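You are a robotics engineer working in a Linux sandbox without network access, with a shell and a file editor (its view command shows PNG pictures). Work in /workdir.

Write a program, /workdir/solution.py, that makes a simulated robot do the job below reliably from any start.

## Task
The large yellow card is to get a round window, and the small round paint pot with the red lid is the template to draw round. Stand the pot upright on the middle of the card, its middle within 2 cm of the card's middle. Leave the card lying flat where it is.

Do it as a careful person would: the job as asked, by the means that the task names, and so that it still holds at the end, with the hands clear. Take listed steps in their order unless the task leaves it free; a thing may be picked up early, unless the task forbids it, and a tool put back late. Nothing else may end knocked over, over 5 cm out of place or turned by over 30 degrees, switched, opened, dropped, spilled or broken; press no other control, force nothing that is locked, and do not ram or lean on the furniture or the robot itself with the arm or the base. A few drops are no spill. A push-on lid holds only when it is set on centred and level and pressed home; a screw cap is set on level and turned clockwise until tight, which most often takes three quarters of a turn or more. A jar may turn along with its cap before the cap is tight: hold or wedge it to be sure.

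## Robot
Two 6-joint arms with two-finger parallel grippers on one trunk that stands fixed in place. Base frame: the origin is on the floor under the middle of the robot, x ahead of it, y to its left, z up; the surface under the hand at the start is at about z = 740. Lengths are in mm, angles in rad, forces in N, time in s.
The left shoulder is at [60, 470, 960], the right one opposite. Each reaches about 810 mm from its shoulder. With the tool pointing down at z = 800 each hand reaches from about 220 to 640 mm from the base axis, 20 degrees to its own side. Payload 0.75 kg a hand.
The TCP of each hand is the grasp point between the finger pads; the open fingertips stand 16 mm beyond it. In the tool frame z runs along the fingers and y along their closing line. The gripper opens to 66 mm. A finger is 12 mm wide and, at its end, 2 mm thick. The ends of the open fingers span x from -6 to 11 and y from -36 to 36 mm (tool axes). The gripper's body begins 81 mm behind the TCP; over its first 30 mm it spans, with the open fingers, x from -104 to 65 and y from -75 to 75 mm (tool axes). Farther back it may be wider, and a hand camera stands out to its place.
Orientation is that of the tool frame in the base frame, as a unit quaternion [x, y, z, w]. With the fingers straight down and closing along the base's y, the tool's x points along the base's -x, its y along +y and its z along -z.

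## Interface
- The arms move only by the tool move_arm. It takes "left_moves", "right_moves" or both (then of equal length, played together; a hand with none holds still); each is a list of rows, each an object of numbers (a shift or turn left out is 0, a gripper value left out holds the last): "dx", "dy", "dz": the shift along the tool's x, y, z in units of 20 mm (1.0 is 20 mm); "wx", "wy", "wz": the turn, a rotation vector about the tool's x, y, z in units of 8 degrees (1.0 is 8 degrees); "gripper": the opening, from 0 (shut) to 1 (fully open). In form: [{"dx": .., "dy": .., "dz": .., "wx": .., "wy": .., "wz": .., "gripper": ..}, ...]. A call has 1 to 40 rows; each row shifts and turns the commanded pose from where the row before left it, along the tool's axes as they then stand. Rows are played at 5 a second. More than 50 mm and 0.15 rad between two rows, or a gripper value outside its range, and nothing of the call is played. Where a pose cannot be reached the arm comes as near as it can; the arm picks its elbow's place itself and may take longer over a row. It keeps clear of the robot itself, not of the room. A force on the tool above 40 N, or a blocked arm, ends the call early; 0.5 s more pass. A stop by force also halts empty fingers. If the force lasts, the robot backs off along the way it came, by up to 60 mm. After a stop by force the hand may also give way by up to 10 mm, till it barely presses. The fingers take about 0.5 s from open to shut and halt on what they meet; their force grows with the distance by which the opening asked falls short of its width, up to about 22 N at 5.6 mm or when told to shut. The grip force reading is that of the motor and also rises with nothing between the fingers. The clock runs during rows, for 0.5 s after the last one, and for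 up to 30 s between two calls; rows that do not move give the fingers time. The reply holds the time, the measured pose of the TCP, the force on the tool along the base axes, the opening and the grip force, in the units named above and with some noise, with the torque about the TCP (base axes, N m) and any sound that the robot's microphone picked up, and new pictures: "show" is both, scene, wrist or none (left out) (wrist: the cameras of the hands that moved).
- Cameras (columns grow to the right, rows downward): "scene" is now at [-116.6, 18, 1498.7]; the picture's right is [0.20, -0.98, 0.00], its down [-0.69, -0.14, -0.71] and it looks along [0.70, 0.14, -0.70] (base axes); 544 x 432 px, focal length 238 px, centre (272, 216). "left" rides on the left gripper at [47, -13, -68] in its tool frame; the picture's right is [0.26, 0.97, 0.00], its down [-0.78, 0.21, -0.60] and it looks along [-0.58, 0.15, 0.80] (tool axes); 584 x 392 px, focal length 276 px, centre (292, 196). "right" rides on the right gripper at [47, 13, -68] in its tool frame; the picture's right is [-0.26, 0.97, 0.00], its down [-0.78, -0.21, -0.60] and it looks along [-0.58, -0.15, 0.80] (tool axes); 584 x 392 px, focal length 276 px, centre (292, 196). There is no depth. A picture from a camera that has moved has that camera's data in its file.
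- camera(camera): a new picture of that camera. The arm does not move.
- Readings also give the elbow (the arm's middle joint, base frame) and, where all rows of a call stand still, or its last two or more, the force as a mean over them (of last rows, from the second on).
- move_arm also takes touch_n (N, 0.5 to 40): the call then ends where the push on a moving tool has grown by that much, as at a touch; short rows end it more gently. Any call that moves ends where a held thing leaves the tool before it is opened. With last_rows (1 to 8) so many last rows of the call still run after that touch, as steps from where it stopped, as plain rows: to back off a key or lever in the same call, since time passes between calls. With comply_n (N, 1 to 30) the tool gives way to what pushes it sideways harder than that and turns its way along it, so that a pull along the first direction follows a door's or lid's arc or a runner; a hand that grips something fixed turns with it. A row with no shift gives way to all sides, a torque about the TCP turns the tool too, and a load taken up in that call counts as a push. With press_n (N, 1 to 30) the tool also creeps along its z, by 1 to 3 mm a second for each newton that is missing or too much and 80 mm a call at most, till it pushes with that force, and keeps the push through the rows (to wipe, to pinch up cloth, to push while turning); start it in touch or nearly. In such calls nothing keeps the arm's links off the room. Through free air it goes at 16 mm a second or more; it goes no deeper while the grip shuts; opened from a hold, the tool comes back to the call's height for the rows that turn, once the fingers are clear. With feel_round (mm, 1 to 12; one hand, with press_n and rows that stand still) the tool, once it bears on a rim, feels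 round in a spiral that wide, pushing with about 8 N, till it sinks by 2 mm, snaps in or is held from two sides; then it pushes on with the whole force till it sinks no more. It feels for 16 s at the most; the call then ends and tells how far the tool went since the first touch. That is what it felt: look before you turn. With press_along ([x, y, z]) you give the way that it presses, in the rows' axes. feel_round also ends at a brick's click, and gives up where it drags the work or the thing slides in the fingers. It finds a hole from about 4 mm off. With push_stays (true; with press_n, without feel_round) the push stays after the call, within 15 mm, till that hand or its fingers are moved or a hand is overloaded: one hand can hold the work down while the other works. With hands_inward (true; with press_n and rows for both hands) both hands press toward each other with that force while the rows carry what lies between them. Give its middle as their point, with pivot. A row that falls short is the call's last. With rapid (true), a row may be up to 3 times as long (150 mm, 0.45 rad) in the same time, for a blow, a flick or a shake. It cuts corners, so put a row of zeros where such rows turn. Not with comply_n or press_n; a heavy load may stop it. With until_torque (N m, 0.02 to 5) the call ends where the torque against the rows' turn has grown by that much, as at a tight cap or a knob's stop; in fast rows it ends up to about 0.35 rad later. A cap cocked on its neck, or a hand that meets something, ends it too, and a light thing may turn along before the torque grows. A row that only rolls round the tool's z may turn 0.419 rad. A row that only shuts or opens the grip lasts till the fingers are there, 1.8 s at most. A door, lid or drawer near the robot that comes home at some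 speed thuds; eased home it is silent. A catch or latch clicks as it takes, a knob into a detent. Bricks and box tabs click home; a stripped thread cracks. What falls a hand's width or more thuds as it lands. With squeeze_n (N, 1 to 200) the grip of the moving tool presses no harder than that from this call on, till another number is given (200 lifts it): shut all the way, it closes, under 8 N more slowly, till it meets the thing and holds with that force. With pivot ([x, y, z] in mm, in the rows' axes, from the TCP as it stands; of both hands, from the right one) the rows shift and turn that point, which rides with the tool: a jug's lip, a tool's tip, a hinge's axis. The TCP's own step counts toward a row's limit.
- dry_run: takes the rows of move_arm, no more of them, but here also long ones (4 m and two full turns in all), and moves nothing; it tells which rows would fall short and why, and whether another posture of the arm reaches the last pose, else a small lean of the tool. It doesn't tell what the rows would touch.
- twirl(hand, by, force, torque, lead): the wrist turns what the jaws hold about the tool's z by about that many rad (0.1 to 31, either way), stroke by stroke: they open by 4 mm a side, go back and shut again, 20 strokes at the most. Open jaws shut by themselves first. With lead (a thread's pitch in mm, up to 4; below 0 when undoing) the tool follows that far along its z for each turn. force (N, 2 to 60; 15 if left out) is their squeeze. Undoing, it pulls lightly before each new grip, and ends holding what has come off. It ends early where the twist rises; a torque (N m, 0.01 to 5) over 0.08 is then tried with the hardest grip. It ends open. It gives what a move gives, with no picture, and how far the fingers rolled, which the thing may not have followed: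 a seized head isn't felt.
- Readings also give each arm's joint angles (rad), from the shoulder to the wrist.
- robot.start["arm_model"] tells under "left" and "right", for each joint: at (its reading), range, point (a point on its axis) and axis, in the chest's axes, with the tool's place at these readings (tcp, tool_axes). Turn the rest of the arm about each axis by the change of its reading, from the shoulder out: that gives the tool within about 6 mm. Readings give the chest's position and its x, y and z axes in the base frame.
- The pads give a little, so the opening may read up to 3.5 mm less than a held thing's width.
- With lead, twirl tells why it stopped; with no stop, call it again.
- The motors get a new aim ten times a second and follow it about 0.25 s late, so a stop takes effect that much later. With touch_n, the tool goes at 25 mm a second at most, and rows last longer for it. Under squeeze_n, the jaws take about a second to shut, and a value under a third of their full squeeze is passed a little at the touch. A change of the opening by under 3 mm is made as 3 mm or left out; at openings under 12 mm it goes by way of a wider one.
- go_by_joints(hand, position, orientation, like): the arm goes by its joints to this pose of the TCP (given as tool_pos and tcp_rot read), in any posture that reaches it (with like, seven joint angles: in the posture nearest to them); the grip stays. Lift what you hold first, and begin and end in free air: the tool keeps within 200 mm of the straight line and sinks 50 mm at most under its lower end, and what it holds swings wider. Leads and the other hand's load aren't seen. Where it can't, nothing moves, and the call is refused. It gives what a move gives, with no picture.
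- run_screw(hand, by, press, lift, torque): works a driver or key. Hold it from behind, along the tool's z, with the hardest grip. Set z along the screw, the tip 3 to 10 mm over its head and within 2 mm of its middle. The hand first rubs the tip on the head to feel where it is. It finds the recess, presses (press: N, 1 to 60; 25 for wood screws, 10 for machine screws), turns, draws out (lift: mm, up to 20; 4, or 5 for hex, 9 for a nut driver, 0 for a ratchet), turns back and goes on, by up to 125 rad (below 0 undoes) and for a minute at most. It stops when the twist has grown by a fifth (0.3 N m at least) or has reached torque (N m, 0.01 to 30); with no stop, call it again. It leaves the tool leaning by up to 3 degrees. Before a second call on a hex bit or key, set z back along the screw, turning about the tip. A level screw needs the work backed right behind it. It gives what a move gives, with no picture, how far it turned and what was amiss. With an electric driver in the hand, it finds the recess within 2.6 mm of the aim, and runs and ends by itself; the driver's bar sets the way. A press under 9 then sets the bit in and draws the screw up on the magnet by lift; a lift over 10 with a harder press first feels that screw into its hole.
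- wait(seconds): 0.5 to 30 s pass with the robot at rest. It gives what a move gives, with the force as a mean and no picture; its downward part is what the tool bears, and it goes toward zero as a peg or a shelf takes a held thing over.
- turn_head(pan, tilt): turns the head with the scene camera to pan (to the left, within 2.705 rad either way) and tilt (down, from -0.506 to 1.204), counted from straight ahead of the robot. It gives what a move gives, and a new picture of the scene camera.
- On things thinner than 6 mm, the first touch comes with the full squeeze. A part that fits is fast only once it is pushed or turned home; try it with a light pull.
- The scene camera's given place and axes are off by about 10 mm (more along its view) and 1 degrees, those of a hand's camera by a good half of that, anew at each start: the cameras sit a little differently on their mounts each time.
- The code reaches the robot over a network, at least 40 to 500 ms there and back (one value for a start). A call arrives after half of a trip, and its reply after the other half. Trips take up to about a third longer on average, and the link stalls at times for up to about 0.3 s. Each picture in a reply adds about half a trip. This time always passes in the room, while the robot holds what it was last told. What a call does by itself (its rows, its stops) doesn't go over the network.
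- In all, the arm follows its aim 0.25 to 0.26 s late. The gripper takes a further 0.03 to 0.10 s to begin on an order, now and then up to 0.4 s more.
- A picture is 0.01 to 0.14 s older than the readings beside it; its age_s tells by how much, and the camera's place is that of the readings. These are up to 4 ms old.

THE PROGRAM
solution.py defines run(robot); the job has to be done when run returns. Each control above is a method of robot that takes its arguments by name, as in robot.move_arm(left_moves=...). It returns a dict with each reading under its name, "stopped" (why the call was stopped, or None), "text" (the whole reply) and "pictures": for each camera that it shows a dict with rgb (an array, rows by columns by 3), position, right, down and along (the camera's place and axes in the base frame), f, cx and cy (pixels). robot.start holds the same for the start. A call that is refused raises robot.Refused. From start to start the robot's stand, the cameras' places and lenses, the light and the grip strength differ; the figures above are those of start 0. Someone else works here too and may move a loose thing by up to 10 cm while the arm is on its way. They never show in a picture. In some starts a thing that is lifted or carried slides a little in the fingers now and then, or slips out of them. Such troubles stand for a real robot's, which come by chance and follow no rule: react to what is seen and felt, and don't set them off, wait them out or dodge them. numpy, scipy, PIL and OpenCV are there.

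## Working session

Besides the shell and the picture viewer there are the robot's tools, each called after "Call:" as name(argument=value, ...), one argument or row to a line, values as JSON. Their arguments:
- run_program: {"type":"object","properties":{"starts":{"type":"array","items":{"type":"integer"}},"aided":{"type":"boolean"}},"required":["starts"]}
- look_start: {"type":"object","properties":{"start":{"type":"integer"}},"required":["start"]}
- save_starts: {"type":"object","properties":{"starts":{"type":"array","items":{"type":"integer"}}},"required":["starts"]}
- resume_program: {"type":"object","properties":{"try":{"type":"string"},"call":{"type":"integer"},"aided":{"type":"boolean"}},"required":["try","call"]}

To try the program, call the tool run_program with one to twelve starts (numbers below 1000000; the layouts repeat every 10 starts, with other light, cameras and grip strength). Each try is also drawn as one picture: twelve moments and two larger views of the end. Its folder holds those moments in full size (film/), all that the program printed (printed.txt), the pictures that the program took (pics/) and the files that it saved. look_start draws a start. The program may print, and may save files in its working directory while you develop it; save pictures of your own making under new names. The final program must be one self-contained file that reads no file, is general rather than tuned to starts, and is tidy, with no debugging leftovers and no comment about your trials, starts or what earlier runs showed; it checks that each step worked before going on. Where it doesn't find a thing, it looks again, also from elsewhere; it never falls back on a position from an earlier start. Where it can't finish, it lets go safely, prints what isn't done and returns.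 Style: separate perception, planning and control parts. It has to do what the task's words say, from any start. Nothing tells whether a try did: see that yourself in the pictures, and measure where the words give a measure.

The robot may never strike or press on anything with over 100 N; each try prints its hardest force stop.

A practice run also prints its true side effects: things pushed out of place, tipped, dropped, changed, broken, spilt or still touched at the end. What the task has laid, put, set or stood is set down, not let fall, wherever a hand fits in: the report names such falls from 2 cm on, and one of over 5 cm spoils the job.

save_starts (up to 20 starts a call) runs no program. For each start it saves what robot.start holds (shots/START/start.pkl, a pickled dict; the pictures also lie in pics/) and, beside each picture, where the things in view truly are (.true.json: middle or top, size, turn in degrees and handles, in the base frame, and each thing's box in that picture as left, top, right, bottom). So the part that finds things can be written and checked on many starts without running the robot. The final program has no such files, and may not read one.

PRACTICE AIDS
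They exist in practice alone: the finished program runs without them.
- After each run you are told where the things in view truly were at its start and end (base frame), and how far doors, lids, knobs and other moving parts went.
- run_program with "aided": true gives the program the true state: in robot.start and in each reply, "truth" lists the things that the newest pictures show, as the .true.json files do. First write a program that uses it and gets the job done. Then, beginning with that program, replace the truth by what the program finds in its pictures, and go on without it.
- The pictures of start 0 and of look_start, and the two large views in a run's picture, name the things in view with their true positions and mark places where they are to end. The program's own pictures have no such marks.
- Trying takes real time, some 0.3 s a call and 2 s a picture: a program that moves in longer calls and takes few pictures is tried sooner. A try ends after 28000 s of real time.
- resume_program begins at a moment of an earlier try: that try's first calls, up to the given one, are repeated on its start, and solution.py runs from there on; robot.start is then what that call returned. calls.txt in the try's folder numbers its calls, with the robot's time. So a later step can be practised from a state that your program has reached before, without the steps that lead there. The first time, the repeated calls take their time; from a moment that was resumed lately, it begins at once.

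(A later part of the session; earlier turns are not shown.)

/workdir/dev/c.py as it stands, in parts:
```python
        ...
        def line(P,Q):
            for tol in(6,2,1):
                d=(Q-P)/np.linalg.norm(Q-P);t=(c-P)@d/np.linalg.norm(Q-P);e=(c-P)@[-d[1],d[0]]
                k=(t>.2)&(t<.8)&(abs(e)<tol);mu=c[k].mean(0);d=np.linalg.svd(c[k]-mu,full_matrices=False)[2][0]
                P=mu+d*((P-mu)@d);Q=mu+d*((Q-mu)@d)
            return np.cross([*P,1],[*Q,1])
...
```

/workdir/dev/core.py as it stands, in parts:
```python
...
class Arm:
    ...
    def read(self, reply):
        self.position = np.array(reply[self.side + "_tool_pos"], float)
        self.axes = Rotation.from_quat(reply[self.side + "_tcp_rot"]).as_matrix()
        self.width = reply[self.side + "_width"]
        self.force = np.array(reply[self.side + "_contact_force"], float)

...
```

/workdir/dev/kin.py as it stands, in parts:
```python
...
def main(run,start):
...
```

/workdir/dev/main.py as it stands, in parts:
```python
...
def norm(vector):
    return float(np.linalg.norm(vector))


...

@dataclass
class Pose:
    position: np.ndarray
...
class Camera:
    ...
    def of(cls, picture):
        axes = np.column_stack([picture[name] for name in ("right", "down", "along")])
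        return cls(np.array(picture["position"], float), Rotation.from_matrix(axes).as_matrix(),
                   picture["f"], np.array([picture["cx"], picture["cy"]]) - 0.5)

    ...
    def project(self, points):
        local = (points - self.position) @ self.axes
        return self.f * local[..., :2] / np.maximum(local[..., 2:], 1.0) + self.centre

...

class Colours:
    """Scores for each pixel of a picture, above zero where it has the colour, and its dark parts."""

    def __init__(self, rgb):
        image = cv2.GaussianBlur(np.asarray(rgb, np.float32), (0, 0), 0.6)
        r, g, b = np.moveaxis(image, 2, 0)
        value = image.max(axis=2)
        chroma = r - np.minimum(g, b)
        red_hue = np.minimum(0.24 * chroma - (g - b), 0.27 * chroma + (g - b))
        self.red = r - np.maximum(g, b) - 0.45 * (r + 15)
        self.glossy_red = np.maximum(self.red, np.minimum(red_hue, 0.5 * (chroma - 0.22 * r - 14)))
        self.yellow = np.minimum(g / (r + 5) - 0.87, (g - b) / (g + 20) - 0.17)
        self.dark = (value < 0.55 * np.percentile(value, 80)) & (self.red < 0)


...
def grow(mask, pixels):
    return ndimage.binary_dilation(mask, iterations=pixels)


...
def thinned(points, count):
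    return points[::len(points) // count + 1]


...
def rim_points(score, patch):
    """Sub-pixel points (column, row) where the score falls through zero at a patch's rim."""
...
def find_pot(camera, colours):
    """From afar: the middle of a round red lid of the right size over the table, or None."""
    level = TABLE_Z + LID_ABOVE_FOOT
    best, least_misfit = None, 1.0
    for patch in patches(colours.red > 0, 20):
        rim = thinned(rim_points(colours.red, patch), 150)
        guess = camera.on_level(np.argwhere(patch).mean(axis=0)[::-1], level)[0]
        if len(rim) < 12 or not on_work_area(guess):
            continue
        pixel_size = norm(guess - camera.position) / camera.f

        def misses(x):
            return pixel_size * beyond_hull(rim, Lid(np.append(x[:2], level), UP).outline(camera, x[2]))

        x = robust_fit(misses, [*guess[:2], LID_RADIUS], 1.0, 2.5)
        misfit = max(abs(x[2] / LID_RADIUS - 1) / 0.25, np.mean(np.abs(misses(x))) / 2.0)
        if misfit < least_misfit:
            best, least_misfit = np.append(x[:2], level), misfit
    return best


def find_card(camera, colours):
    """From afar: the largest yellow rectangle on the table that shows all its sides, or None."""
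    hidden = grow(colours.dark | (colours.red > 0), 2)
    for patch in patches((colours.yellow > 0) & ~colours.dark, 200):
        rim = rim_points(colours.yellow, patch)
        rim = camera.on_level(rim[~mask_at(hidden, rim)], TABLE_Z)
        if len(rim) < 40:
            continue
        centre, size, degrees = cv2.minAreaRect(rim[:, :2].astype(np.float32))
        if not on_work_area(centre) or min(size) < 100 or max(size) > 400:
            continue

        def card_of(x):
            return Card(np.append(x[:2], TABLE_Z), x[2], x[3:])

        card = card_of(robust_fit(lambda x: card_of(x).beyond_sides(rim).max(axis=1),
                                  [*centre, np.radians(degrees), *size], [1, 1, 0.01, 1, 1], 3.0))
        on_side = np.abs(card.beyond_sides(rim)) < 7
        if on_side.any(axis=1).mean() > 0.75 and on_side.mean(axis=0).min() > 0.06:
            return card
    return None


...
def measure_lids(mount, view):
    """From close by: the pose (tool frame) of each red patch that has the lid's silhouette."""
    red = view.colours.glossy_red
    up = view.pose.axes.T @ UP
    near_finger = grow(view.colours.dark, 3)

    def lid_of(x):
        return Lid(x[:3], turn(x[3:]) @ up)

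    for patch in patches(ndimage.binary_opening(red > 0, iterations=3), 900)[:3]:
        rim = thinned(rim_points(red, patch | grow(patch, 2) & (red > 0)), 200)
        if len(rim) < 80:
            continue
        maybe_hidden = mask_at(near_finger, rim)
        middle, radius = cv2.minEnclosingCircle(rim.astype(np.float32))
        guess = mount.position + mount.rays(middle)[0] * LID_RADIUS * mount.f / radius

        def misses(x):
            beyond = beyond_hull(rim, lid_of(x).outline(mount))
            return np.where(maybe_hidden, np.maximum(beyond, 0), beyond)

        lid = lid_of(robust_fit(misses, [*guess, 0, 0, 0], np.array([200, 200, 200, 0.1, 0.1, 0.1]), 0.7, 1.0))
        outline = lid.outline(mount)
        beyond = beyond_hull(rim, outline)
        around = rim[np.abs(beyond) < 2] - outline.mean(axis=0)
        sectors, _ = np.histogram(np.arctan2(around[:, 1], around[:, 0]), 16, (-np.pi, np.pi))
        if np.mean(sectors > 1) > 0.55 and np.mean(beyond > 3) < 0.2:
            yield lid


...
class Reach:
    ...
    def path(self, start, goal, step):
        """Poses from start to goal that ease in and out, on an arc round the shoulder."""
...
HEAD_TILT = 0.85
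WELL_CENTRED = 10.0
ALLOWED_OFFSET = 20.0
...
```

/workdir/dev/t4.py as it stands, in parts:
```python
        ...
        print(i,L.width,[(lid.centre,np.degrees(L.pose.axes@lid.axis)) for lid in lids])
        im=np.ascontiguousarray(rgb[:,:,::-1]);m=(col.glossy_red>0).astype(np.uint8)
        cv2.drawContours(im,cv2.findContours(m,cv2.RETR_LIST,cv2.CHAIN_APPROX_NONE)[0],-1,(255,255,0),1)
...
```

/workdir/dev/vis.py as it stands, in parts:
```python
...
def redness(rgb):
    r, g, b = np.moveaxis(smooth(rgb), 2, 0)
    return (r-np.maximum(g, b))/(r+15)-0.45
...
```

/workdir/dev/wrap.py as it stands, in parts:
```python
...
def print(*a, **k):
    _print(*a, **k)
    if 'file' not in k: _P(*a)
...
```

View /workdir/runs/007_start2/film.png

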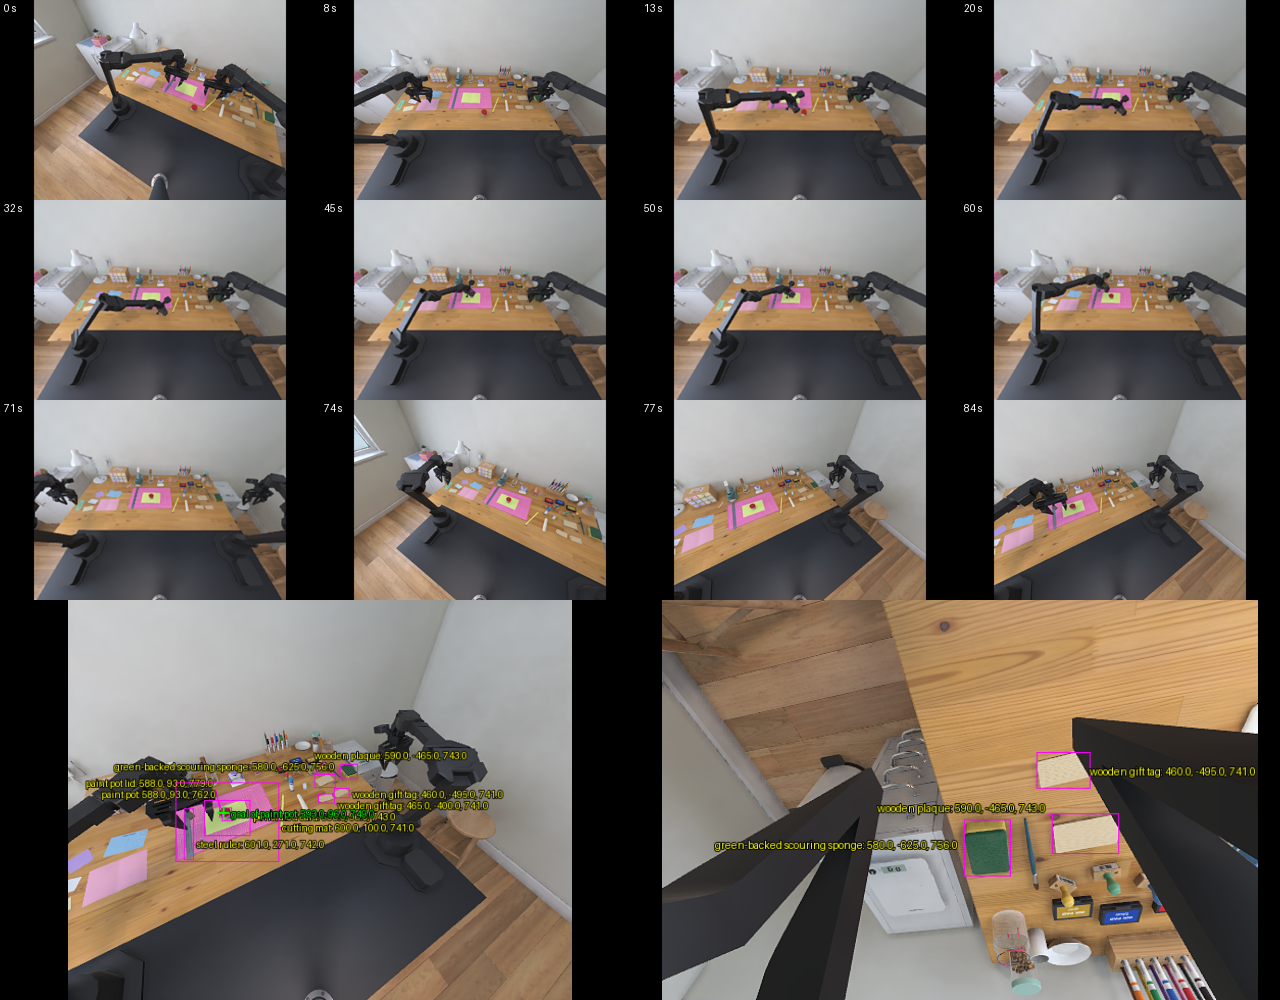

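```bash
cd /workdir; for i in 1 2; do cut -c1-170 runs/007_start$i/trace.txt; echo; done
```

```text
   #1 move_arm t=2.1 l [298.6, 368.7, 1025.7] F [11.0, -6.8, 6.3] w 65.9 
   #2 move_arm t=5.2 r [299.4, -368.9, 1026.8] F [9.7, 6.3, 2.8] w 65.9 
   #3 turn_head t=6.6 l [297.6, 369.5, 1025.4] F [8.6, -3.7, 3.7] w 65.9 
find_pot [366.7   1.3 776. ] truth ([380.0, 10.0, 776.0], 0)
find_card [578.7 132.9 740. ] [192.4 140.3] truth ([380.0, 10.0, 776.0], 0)
   #4 move_arm t=10.8 l [325.4, 72.8, 906.9] F [-8.2, 13.5, 0.4] w 65.9 
   #5 move_arm t=11.7 l [325.4, 72.2, 907.0] F [-6.9, 11.8, 0.6] w 65.9 
calibrate_mount [-1.3 -2.6  2.4] truth ([380.0, 10.0, 776.0], 0)
sight_pot [-27.   14.5 160.2] base [378.2   1.1 770. ] skew [ 4.  -1.6 -1.6] truth ([380.0, 10.0, 776.0], 0)
find_pot [366.4   1.3 776. ] truth ([380.0, 10.0, 776.0], 0)
   #7 move_arm t=15.0 l [363.9, 25.3, 827.1] F [-9.3, 13.7, 3.1] w 65.9 
   #8 move_arm t=16.0 l [367.7, 24.9, 827.9] F [-9.9, 14.8, 2.9] w 65.9 
   #9 move_arm t=16.9 l [368.0, 24.7, 828.0] F [-9.5, 12.4, 2.8] w 65.9 
sight_pot [ 5.7  3.9 61. ] base [381.3   6.7 770.8] skew [ 3.7 -1.8 -1.9] truth ([380.0, 10.0, 776.0], 0)
   #10 move_arm t=18.5 l [372.6, 22.8, 808.1] F [-10.2, 12.9, 4.3] w 65.9 
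   #11 move_arm t=19.4 l [373.0, 22.4, 808.2] F [-10.4, 11.7, 5.2] w 65.9 
sight_pot [ 1.1  1.  40.7] base [381.5   7.8 771.2] skew [ 3.4 -1.7 -1.7] truth ([380.0, 10.0, 776.0], 0)
   #12 move_arm t=21.0 l [377.8, 15.8, 788.2] F [-9.1, 12.4, 5.0] w 65.9 
   #13 move_arm t=21.9 l [378.2, 15.4, 788.2] F [-8.9, 11.9, 5.2] w 65.9 
sight_pot [-0.2  0.5 18.6] base [382.5   8.4 771.6] skew [ 2.8 -1.2 -1.4] truth ([380.0, 10.0, 776.0], 0)
   #14 move_arm t=23.5 l [383.5, 8.3, 771.0] F [-9.6, 13.5, 5.7] w 65.9 
   #15 move_arm t=24.4 l [384.3, 7.1, 768.1] F [-9.9, 13.6, 5.0] w 65.9 
   #16 move_arm t=25.4 l [384.5, 6.8, 768.2] F [-9.4, 11.6, 4.8] w 65.9 
sight_pot [ 1.  -0.3 -5.7] base [382.7   9.7 772.8] skew [ 3.2 -1.8 -1.6] truth ([380.0, 10.0, 776.0], 0)
   #17 move_arm t=27.4 l [384.3, 4.8, 767.9] F [-6.2, 8.9, 5.4] w 48.0 
   #18 move_arm t=28.4 l [384.4, 4.7, 767.9] F [-6.9, 8.5, 4.2] w 48.0 
sight_held_lid [ 1.9  0.3 -6.7] axis [-2.2 -3.5] truth ([381.0, 9.0, 776.0], 0)
   #19 move_arm t=30.6 l [383.5, 7.5, 781.8] F [10.1, -13.1, -9.7] w 48.0 
   #20 move_arm t=31.7 l [382.9, 8.8, 794.0] F [3.0, -4.8, -9.5] w 48.0 
   #21 move_arm t=32.7 l [382.7, 9.0, 794.3] F [2.8, -3.5, -10.1] w 48.0 
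sight_held_lid [ 1.9  0.1 -6.7] axis [-1.1 -5.1] truth ([378.0, 13.0, 803.0], 2)
   #22 move_arm t=36.1 l [494.7, 73.0, 797.3] F [-16.5, 14.0, 1.5] w 48.0 
   #23 move_arm t=37.1 l [495.0, 72.9, 797.3] F [-15.3, 12.6, 2.7] w 48.0 
sight_held_lid [ 1.7  0.  -6.4] axis [-1.3 -3.7] truth ([490.0, 77.0, 805.0], 0)
   #24 move_arm t=40.0 l [586.5, 131.4, 797.7] F [-22.4, 13.7, 1.4] w 48.0 
   #25 move_arm t=41.0 l [587.0, 131.9, 797.8] F [-19.7, 11.1, 2.9] w 48.0 
sight_held_lid [ 2.6  0.3 -7.8] axis [ 0.5 -4.6] truth ([581.0, 136.0, 805.0], 1)
measure_card [598.2 141.8 739.8] [193.3 147.5] moved [8.  9.2 3. ] card-lid [ 15.3   6.  -63.9] truth ([581.0, 136.0, 805.0], 1)
   #26 move_arm t=43.0 l [601.5, 138.7, 783.4] F [-23.6, 12.6, 2.8] w 48.0 
   #27 move_arm t=43.9 l [601.8, 138.6, 783.6] F [-22.4, 11.4, 2.9] w 48.0 
sight_held_lid [ 1.8  0.3 -6.5] axis [-0.1 -3.4] truth ([596.0, 143.0, 791.0], 1)
   #28 move_arm t=45.1 l [601.8, 139.1, 780.1] F [-15.2, 7.6, 3.4] w 48.0 
   #29 move_arm t=46.1 l [602.2, 138.8, 777.6] F [-9.4, 5.3, 5.1] w 48.0 
   #30 move_arm t=47.0 l [601.6, 139.3, 772.8] F [-14.6, 8.8, 4.8] w 48.0 
   #31 move_arm t=48.0 l [602.5, 138.9, 771.0] F [-13.8, 7.9, 5.9] w 48.0 
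   #32 move_arm t=49.0 l [603.6, 138.6, 771.0] F [-13.4, 8.1, 7.7] w 48.0 
   #33 move_arm t=49.9 l [603.7, 139.3, 770.9] F [-19.5, 11.8, 2.5] w 48.0 
   #34 move_arm t=51.3 l [603.4, 138.6, 770.9] F [-5.4, 2.6, 2.2] w 65.9 
   #35 move_arm t=53.5 l [601.2, 138.4, 822.4] F [-2.3, 1.0, -9.3] w 65.9 
   #36 move_arm t=55.6 l [535.9, 181.4, 912.8] F [18.2, -11.6, -2.3] w 65.9 
   #37 move_arm t=56.5 l [535.4, 181.9, 912.9] F [16.1, -11.1, -3.0] w 65.9 
sight_pot [-15.6   4.5 169.5] base [602.9 139.6 762.4] skew [ 1.7  0.5 -0.7] truth ([598.0, 143.0, 779.0], 0)
   #38 move_arm t=60.3 l [301.2, 370.6, 1026.8] F [12.0, -6.5, 2.9] w 65.9 
   #39 turn_head t=61.6 l [300.4, 371.0, 1027.5] F [12.2, -6.5, 2.7] w 65.9 
find_pot [581.7 129.4 776. ] truth ([598.0, 143.0, 779.0], 0)
find_card [578.8 132.8 740. ] [192.4 139.7] truth ([598.0, 143.0, 779.0], 0)
Done: the pot stands upright on the card, 4 mm from its middle.

   #1 move_arm t=2.6 l [298.0, 369.7, 1025.1] F [11.0, -5.8, 4.3] w 65.9 
   #2 move_arm t=6.2 r [299.3, -369.8, 1026.2] F [11.4, 5.4, 5.9] w 65.9 
   #3 turn_head t=7.8 l [297.5, 370.2, 1024.6] F [8.3, -5.0, 2.5] w 65.9 
find_pot [367.4 -37.9 776. ] truth ([380.0, -40.0, 776.0], 0)
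find_card [574.   93.1 740. ] [185.4 134.4] truth ([380.0, -40.0, 776.0], 0)
   #4 move_arm t=12.4 l [327.9, 33.5, 908.6] F [-6.3, 13.4, 1.2] w 65.9 
   #5 move_arm t=13.3 l [327.9, 33.1, 908.7] F [-4.5, 9.4, 1.8] w 65.9 
calibrate_mount [-3.4 -3.3  6.3] truth ([380.0, -40.0, 776.0], 0)
sight_pot [-38.1   7.2 160.6] base [387.9 -41.5 774.1] skew [-2.   0.1  0.8] truth ([380.0, -40.0, 776.0], 0)
find_pot [367.7 -37.5 776. ] truth ([380.0, -40.0, 776.0], 0)
   #7 move_arm t=16.7 l [367.5, -18.6, 830.9] F [-8.3, 12.7, 4.2] w 65.9 
   #8 move_arm t=17.6 l [369.7, -17.9, 830.7] F [-7.3, 9.0, 3.7] w 65.9 
   #9 move_arm t=18.6 l [369.9, -18.0, 830.7] F [-6.3, 10.4, 3.0] w 65.9 
sight_pot [ 2.7  0.3 61.6] base [386.9 -38.5 775.1] skew [-2.7  0.7  1.4] truth ([380.0, -40.0, 776.0], 0)
   #10 move_arm t=20.1 l [375.7, -23.0, 812.6] F [-9.7, 12.2, 5.6] w 65.9 
   #11 move_arm t=21.1 l [376.3, -23.3, 811.8] F [-8.0, 12.5, 5.8] w 65.9 
sight_pot [ 0.5 -1.7 41. ] base [386.5 -38.9 775.2] skew [-2.6  1.1  1.4] truth ([380.0, -40.0, 776.0], 0)
   #12 move_arm t=22.7 l [382.1, -32.6, 793.8] F [-8.0, 14.0, 5.0] w 65.9 
   #13 move_arm t=23.7 l [382.4, -33.0, 793.7] F [-7.8, 13.5, 5.3] w 65.9 
sight_pot [ 2.  -1.1 18.8] base [385.9 -39.1 776.1] skew [-2.6  1.1  1.4] truth ([380.0, -40.0, 776.0], 0)
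   #14 move_arm t=25.2 l [386.7, -40.1, 776.5] F [-8.5, 15.3, 5.1] w 65.9 
   #15 move_arm t=26.2 l [387.5, -41.3, 773.6] F [-10.3, 14.5, 5.3] w 65.9 
   #16 move_arm t=27.1 l [387.7, -41.5, 773.7] F [-9.8, 14.0, 5.8] w 65.9 
sight_pot [ 2.2 -0.9 -6. ] base [384.1 -38.2 777.9] skew [-2.1  0.4  1.1] truth ([380.0, -40.0, 776.0], 0)
   #17 move_arm t=29.2 l [388.2, -43.2, 773.8] F [-6.5, 9.4, 5.2] w 48.1 
   #18 move_arm t=30.2 l [388.3, -43.3, 773.8] F [-6.9, 8.5, 5.1] w 48.1 
sight_held_lid [ 2.8  0.3 -6.4] axis [2.  1.6] truth ([381.0, -40.0, 776.0], 0)
   #19 move_arm t=32.4 l [386.4, -39.5, 784.1] F [10.8, -15.2, -9.9] w 48.1 
   #20 move_arm t=33.5 l [386.2, -38.5, 799.6] F [4.5, -8.4, -11.2] w 48.1 
   #21 move_arm t=34.5 l [386.2, -38.5, 800.0] F [5.5, -7.0, -10.0] w 48.1 
sight_held_lid [ 2.6  0.3 -6.1] axis [2.7 0.4] truth ([380.0, -36.0, 803.0], 2)
   #22 move_arm t=37.8 l [500.5, 28.9, 803.8] F [-15.8, 13.9, 2.3] w 48.1 
   #23 move_arm t=38.8 l [500.8, 28.9, 803.9] F [-10.3, 8.4, 3.8] w 48.1 
sight_held_lid [ 2.5  0.1 -6. ] axis [1.3 2.2] truth ([493.0, 30.0, 807.0], 0)
   #24 move_arm t=41.8 l [592.5, 90.2, 803.2] F [-16.5, 10.2, 3.3] w 48.1 
   #25 move_arm t=42.7 l [592.8, 90.5, 803.2] F [-9.7, 6.2, 3.5] w 48.1 
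sight_held_lid [ 2.6  0.3 -6. ] axis [1.3 2.5] truth ([585.0, 91.0, 807.0], 0)
measure_card [590.6  97.5 747. ] [187.1 142.9] moved [-3.9  8.   5.1] card-lid [  1.8   3.8 -60.3] truth ([585.0, 91.0, 807.0], 0)
   #26 move_arm t=44.5 l [594.9, 92.8, 794.9] F [2.7, -1.3, 5.3] w 48.1 
   #27 move_arm t=45.5 l [594.9, 93.2, 794.1] F [0.6, -1.3, 5.1] w 48.1 
sight_held_lid [ 2.8  0.3 -6.3] axis [1.5 2.3] truth ([587.0, 93.0, 798.0], 0)
   #28 move_arm t=46.7 l [595.0, 93.3, 789.9] F [1.1, -1.5, 4.9] w 48.1 
   #29 move_arm t=47.7 l [595.4, 93.5, 786.9] F [3.0, -1.6, 4.8] w 48.1 
   #30 move_arm t=48.6 l [595.5, 94.0, 782.5] F [-0.1, -0.2, 4.5] w 48.1 
   #31 move_arm t=49.6 l [595.6, 94.2, 780.4] F [2.1, -1.2, 4.6] w 48.1 
   #32 move_arm t=50.6 l [595.2, 94.4, 775.0] F [-0.2, 0.4, 5.2] w 48.1 
   #33 move_arm t=51.5 l [595.6, 94.1, 774.8] F [-13.9, 9.5, 8.7] w 48.1 
   #34 move_arm t=52.5 l [596.7, 93.2, 775.0] F [-16.6, 11.3, 11.2] w 48.1 
   #35 move_arm t=53.5 l [596.1, 92.8, 775.2] F [-8.5, 7.5, 3.4] w 48.1 
   #36 move_arm t=54.8 l [596.3, 93.0, 775.1] F [-10.8, 8.1, 3.3] w 65.9 
   #37 move_arm t=57.0 l [594.9, 93.9, 826.3] F [3.9, -2.0, -9.2] w 65.9 
   #38 move_arm t=59.0 l [530.6, 140.6, 915.3] F [17.7, -11.7, -3.3] w 65.9 
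   #39 move_arm t=59.9 l [530.0, 140.7, 915.3] F [17.8, -11.3, -2.9] w 65.9 
sight_pot [-23.4  -4.8 169.1] base [598.1  95.3 765.4] skew [-2.8  1.9  1.1] truth ([588.0, 93.0, 779.0], 0)
   #40 move_arm t=63.9 l [298.5, 369.6, 1028.2] F [11.4, -5.5, 2.2] w 65.9 
   #41 turn_head t=65.2 l [297.4, 370.1, 1028.5] F [8.3, -4.8, -0.3] w 65.9 
find_pot NONE truth None
find_card [573.7  92.8 740. ] [185.5 134.5] truth None
   #42 move_arm t=68.3 l [289.9, 597.6, 1017.0] F [-5.1, -4.1, -1.6] w 65.9 
   #43 move_arm t=71.4 r [287.1, -597.9, 1017.6] F [-7.0, 5.8, -3.4] w 65.9 
   #44 turn_head t=72.7 l [290.1, 598.2, 1017.1] F [-4.2, -3.1, 0.1] w 65.9 
find_pot NONE truth None
find_card [573.7  92.9 740. ] [185.6 134.4] truth None
   #45 turn_head t=74.4 l [290.2, 598.3, 1017.1] F [-4.7, -3.6, -0.5] w 65.9 
find_pot NONE truth None
find_card [571.9  96.8 740. ] [186.3 134.7] truth None
   #46 turn_head t=76.6 l [290.2, 598.5, 1017.1] F [-2.0, -3.1, 1.2] w 65.9 
find_pot NONE truth None
find_card [574.8  88.3 740. ] [187.6 135.6] truth None
   #47 move_arm t=82.7 l [321.3, 123.9, 1051.9] F [-10.5, 14.0, -7.9] w 65.9 
   #48 move_arm t=83.7 l [320.8, 123.0, 1052.3] F [-9.8, 13.9, -7.9] w 65.9 
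find_pot [584.9  97.1 776. ] truth ([588.0, 93.0, 779.0], 0)
find_card [589.3  98.2 740. ] [147.3 201.1] truth ([588.0, 93.0, 779.0], 0)
Done: the pot stands upright on the card, 4 mm from its middle.
```

```bash
cd /workdir; cat > dev/t5.py <<'EOF'
import sys,pickle,json,time,glob
sys.path.insert(0,'dev')
from main import *
np.set_printoptions(precision=1,suppress=True,linewidth=200)
ims=[]
for a in sys.argv[1:]:
    run,i=a.split(':');i=int(i)
    log=pickle.load(open(f'runs/{run}/log.pkl','rb'));pic=log[i][2]['pictures']['scene']
    cam,col=Camera.of(pic),Colours(pic['rgb']);k=find_card(cam,col);p=find_pot(cam,col)
    c=cam.project(k.centre).astype(int);S=8
    sl=np.s_[c[1]-28:c[1]+28,c[0]-36:c[0]+36]
    im=cv2.resize(np.ascontiguousarray(pic['rgb'][sl][:,:,::-1]),None,fx=S,fy=S,interpolation=cv2.INTER_NEAREST)
    for sc,colr in((col.red,(255,255,0)),(col.yellow,(255,0,0))):
        m=(cv2.resize(sc[sl],None,fx=S,fy=S,interpolation=cv2.INTER_LINEAR)>0).astype(np.uint8)
        cv2.drawContours(im,cv2.findContours(m,cv2.RETR_LIST,cv2.CHAIN_APPROX_NONE)[0],-1,colr,1)
    print(a,p,k.centre,k.size);ims.append(im)
while len(ims)%3: ims.append(ims[0]*0)
cv2.imwrite('dev/z.png',np.vstack([np.hstack(ims[r:r+3]) for r in range(0,len(ims),3)]))
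EOF
python3 dev/t5.py 007_start2:41 007_start2:45 007_start2:3 007_start1:39 007_start0:44
```

```text
007_start2:41 None [573.7  92.8 740. ] [185.5 134.5]
007_start2:45 None [571.9  96.8 740. ] [186.3 134.7]
007_start2:3 [367.4 -37.9 776. ] [574.   93.1 740. ] [185.4 134.4]
007_start1:39 [581.7 129.4 776. ] [578.8 132.8 740. ] [192.4 139.7]
007_start0:44 [670.7 124.6 776. ] [665.5 125.  740. ] [197.  147.6]
```

View /workdir/dev/z.png

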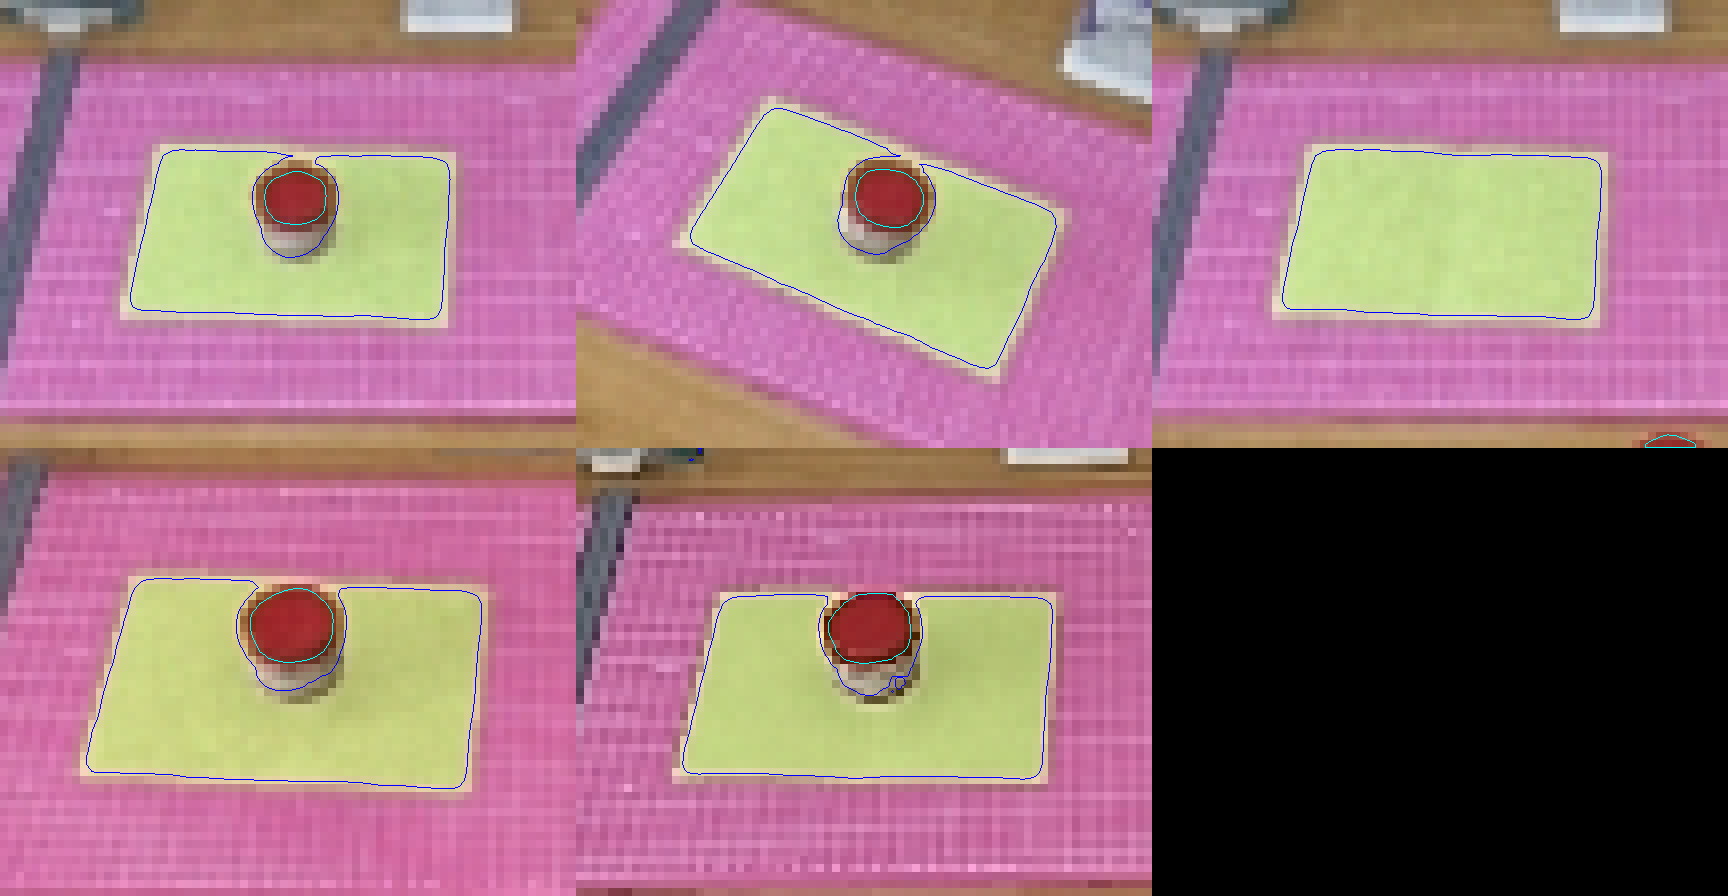

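```bash
cd /workdir; python3 - <<'EOF'
s=open('dev/main.py').read()
old=s[s.index("class Colours:"):s.index("@dataclass\nclass HandView")]
new='''def redness(colours):
    r, g, b = np.moveaxis(colours, -1, 0)
    return r - np.maximum(g, b) - 0.45 * (r + 15)


def glossy_redness(colours):
    """Also takes in the paler red of the lid where it mirrors the room."""
    r, g, b = np.moveaxis(colours, -1, 0)
    chroma = r - np.minimum(g, b)
    red_hue = np.minimum(0.24 * chroma - (g - b), 0.27 * chroma + (g - b))
    return np.maximum(redness(colours), np.minimum(red_hue, 0.5 * (chroma - 0.22 * r - 14)))


def yellowness(colours):
    r, g, b = np.moveaxis(colours, -1, 0)
    return np.minimum(g / (r + 5) - 0.87, (g - b) / (g + 20) - 0.17)


class Colours:
    """Scores for each pixel of a picture, above zero where it has the colour, and its dark parts."""

    def __init__(self, rgb):
        self.image = cv2.GaussianBlur(np.asarray(rgb, np.float32), (0, 0), 0.6)
        self.red, self.yellow = redness(self.image), yellowness(self.image)
        value = self.image.max(axis=2)
        self.dark = (value < 0.55 * np.percentile(value, 80)) & (self.red < 0)

    def rim(self, patch, score_of):
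        """Where a patch's colour is halfway to that around it; blur doesn't shift that line."""
        around = grow(patch, 5) & ~grow(patch, 3)
        if not around.any():
            return np.empty((0, 2))
        halfway = (np.median(self.image[patch], axis=0) + np.median(self.image[around], axis=0)) / 2
        score = score_of(self.image) - min(score_of(halfway), 0)
        return rim_points(score, ndimage.binary_fill_holes(grow(patch, 3) & (score > 0)))


'''
s=s.replace(old,new)
s=s.replace("rim = thinned(rim_points(colours.red, patch), 150)","rim = thinned(colours.rim(patch, redness), 150)")
s=s.replace("        rim = rim_points(colours.yellow, patch)\n        rim = camera","        rim = colours.rim(patch, yellowness)\n        rim = camera")
s=s.replace("red = view.colours.glossy_red","red = glossy_redness(view.colours.image)")
open('dev/main.py','w').write(s)
EOF
sed -i 's/col.glossy_red>0/glossy_redness(col.image)>0/' dev/t4.py
cat > dev/t6.py <<'EOF'
import sys,pickle,json,time,glob
sys.path.insert(0,'dev')
import main
from main import *
np.set_printoptions(precision=1,suppress=True,linewidth=200)
fits=[];_rf=main.robust_fit
def rf(m,st,*a,**k):
    x=_rf(m,st,*a,**k)
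    if len(x)==3: fits.append((round(x[2],1),round(np.mean(np.abs(m(x))),1)))
    return x
main.robust_fit=rf
def show(tag,pic,true=None):
    fits.clear();cam,col=Camera.of(pic),Colours(pic['rgb']);p,k=find_pot(cam,col),find_card(cam,col)
    print(tag,p if p is None else p[:2],k and (k.centre[:2],np.sort(k.size)),None if p is None or k is None else (k.centre-p)[:2],[(float(a),float(b)) for a,b in fits])
if len(sys.argv)==1:
  for i in range(20):
    s=pickle.load(open(f'shots/{i}/start.pkl','rb'));show(i,s['pictures']['scene'])
for f in sorted(sum([glob.glob(f'runs/{a}*/log.pkl') for a in sys.argv[1:] or ['007']],[])):
    log=pickle.load(open(f,'rb'))
    for i,(n,kw,r) in enumerate(log):
        if n=='turn_head' or n=='camera': show(f[5:-8]+f':{i}',r['pictures']['scene'])
EOF
python3 dev/t6.py | sed 's/array//g'
```

```text
0 [455.6 -10.8] (([674.9, 126.7]), ([155.8, 202.1])) [219.3 137.5] [(25.7, 0.4)]
1 [365.7  -2.8] (([577.1, 128.4]), ([147.3, 197. ])) [211.4 131.1] [(24.2, 0.5)]
2 [362.7 -34.9] (([568.4,  95.6]), ([144.4, 192.2])) [205.7 130.5] [(22.6, 0.8)]
3 [443.2  12.7] (([662.2, 151.4]), ([154. , 202.7])) [218.9 138.8] [(25.4, 0.5)]
4 [383.6   2.5] (([603.2, 141.2]), ([154.6, 203.5])) [219.6 138.7] [(25.3, 0.5), (31.7, 5.6)]
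5 [355.7 -25.6] (([562.7, 113.7]), ([146.6, 197.4])) [207.  139.3] [(23.8, 0.5)]
6 [420.6   4.7] (([631.8, 143.1]), ([149.9, 198.7])) [211.2 138.4] [(24.1, 0.5)]
7 [377.   17.1] (([591.3, 147.7]), ([148.7, 195.8])) [214.3 130.7] [(23.6, 0.6)]
8 [383.1 -39.5] (([595.7,  97.4]), ([149.1, 198.2])) [212.6 137. ] [(23.6, 0.6)]
9 [425.7   8.8] (([639.7, 145.8]), ([150. , 199.8])) [214. 137.] [(24.7, 0.5)]
10 [425.3  22. ] (([642.2, 157.3]), ([151. , 201.6])) [216.8 135.3] [(24.8, 0.5)]
11 [404.5  14.4] (([628.5, 149.3]), ([155.1, 202.5])) [224.  134.9] [(25.1, 0.5)]
12 [389.1 -35.8] None None [(24.8, 0.3)]
13 [442.6  16.4] (([653.9, 155.6]), ([151.4, 197.9])) [211.3 139.2] [(23.5, 0.7), (19.8, 3.0), (13.9, 4.0)]
14 [354.9 -11.3] (([562.1, 117.2]), ([145., 195.])) [207.2 128.5] [(24.1, 0.4)]
15 [354.7 -54.8] (([562.2,  76.3]), ([145.1, 195.2])) [207.5 131.1] [(24.6, 0.4), (18.5, 5.6)]
16 [417.4   7.9] None None [(23.7, 0.6)]
17 [388.9  -1.5] (([603.9, 134.8]), ([152.7, 199.1])) [215.  136.3] [(24.9, 0.4), (13.2, 2.6)]
18 [385.4 -46.9] (([599.6,  92.2]), ([152. , 202.6])) [214.1 139.2] [(26.0, 0.6), (20.5, 8.7)]
19 [446.8  10.5] None None [(24.8, 0.6)]
007_start0:3 [449.  -11.8] (([665.6, 125.3]), ([153.5, 200.9])) [216.6 137.1] [(25.5, 0.3), (30.7, 4.8)]
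007_start0:6 [449.  -11.8] None None [(25.8, 0.4), (32.4, 5.2)]
007_start0:44 [670.3 124.3] (([665.5, 125.2]), ([153.8, 201.1])) [-4.8  0.9] [(24.8, 0.7), (32.2, 5.2)]
007_start1:3 [366.7   1.3] (([578.9, 132.9]), ([147.2, 197.3])) [212.2 131.6] [(23.9, 0.4), (31.4, 5.0)]
007_start1:6 [366.4   1.3] None None [(23.8, 0.5), (31.2, 4.9)]
007_start1:39 [581.2 129. ] (([579.2, 132.9]), ([147.2, 197.8])) [-2.1  3.8] [(31.7, 5.0), (23.6, 0.7)]
007_start2:3 [367.4 -37.9] (([574.3,  93.2]), ([144.3, 192.5])) [206.8 131.1] [(22.9, 0.8), (23.5, 3.8)]
007_start2:6 [367.8 -37.5] None None [(22.9, 0.6)]
007_start2:41 [565.7  89.4] (([573.9,  93. ]), ([144.3, 192.9])) [8.3 3.6] [(22.5, 0.4), (23.1, 3.7)]
007_start2:44 [565.6  89.3] (([573.9,  93. ]), ([144.4, 192.8])) [8.3 3.7] [(22.4, 0.5), (20.2, 3.1)]
007_start2:45 [564.2  94.2] (([572.4,  97.2]), ([144.5, 193. ])) [8.2 3. ] [(28.4, 8.5), (22.5, 0.4)]
007_start2:46 [567.3  84.8] (([575.2,  88.2]), ([144.8, 193.6])) [7.9 3.4] [(22.7, 0.3)]
```

```bash
cd /workdir; sed -i 's/^WELL_CENTRED = 10.0/WELL_CENTRED = 12.0/' dev/main.py; cat dev/main.py dev/wrap.py > solution.py
cat > dev/sum.py <<'EOF'
import sys,glob,pickle,re,numpy as np
for d in sorted(sum([glob.glob(f'runs/{a}*') for a in sys.argv[1:]],[])):
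    try: log=pickle.load(open(d+'/log.pkl','rb'))
    except Exception as e: print(d,'nolog');continue
    F=max(np.linalg.norm(r['left_contact_force']) for n,k,r in log if 'left_contact_force' in r)
    t=open(d+'/trace.txt').read()
    print(d[5:],'calls',len(log),'Fmax %.0f'%F,'NONE',re.findall(r'(\w+) NONE',t),'|',' '.join(l for l in t.split('\n') if l.startswith(('Setback','Done','Not'))))
EOF
```

```text
(no output)
```

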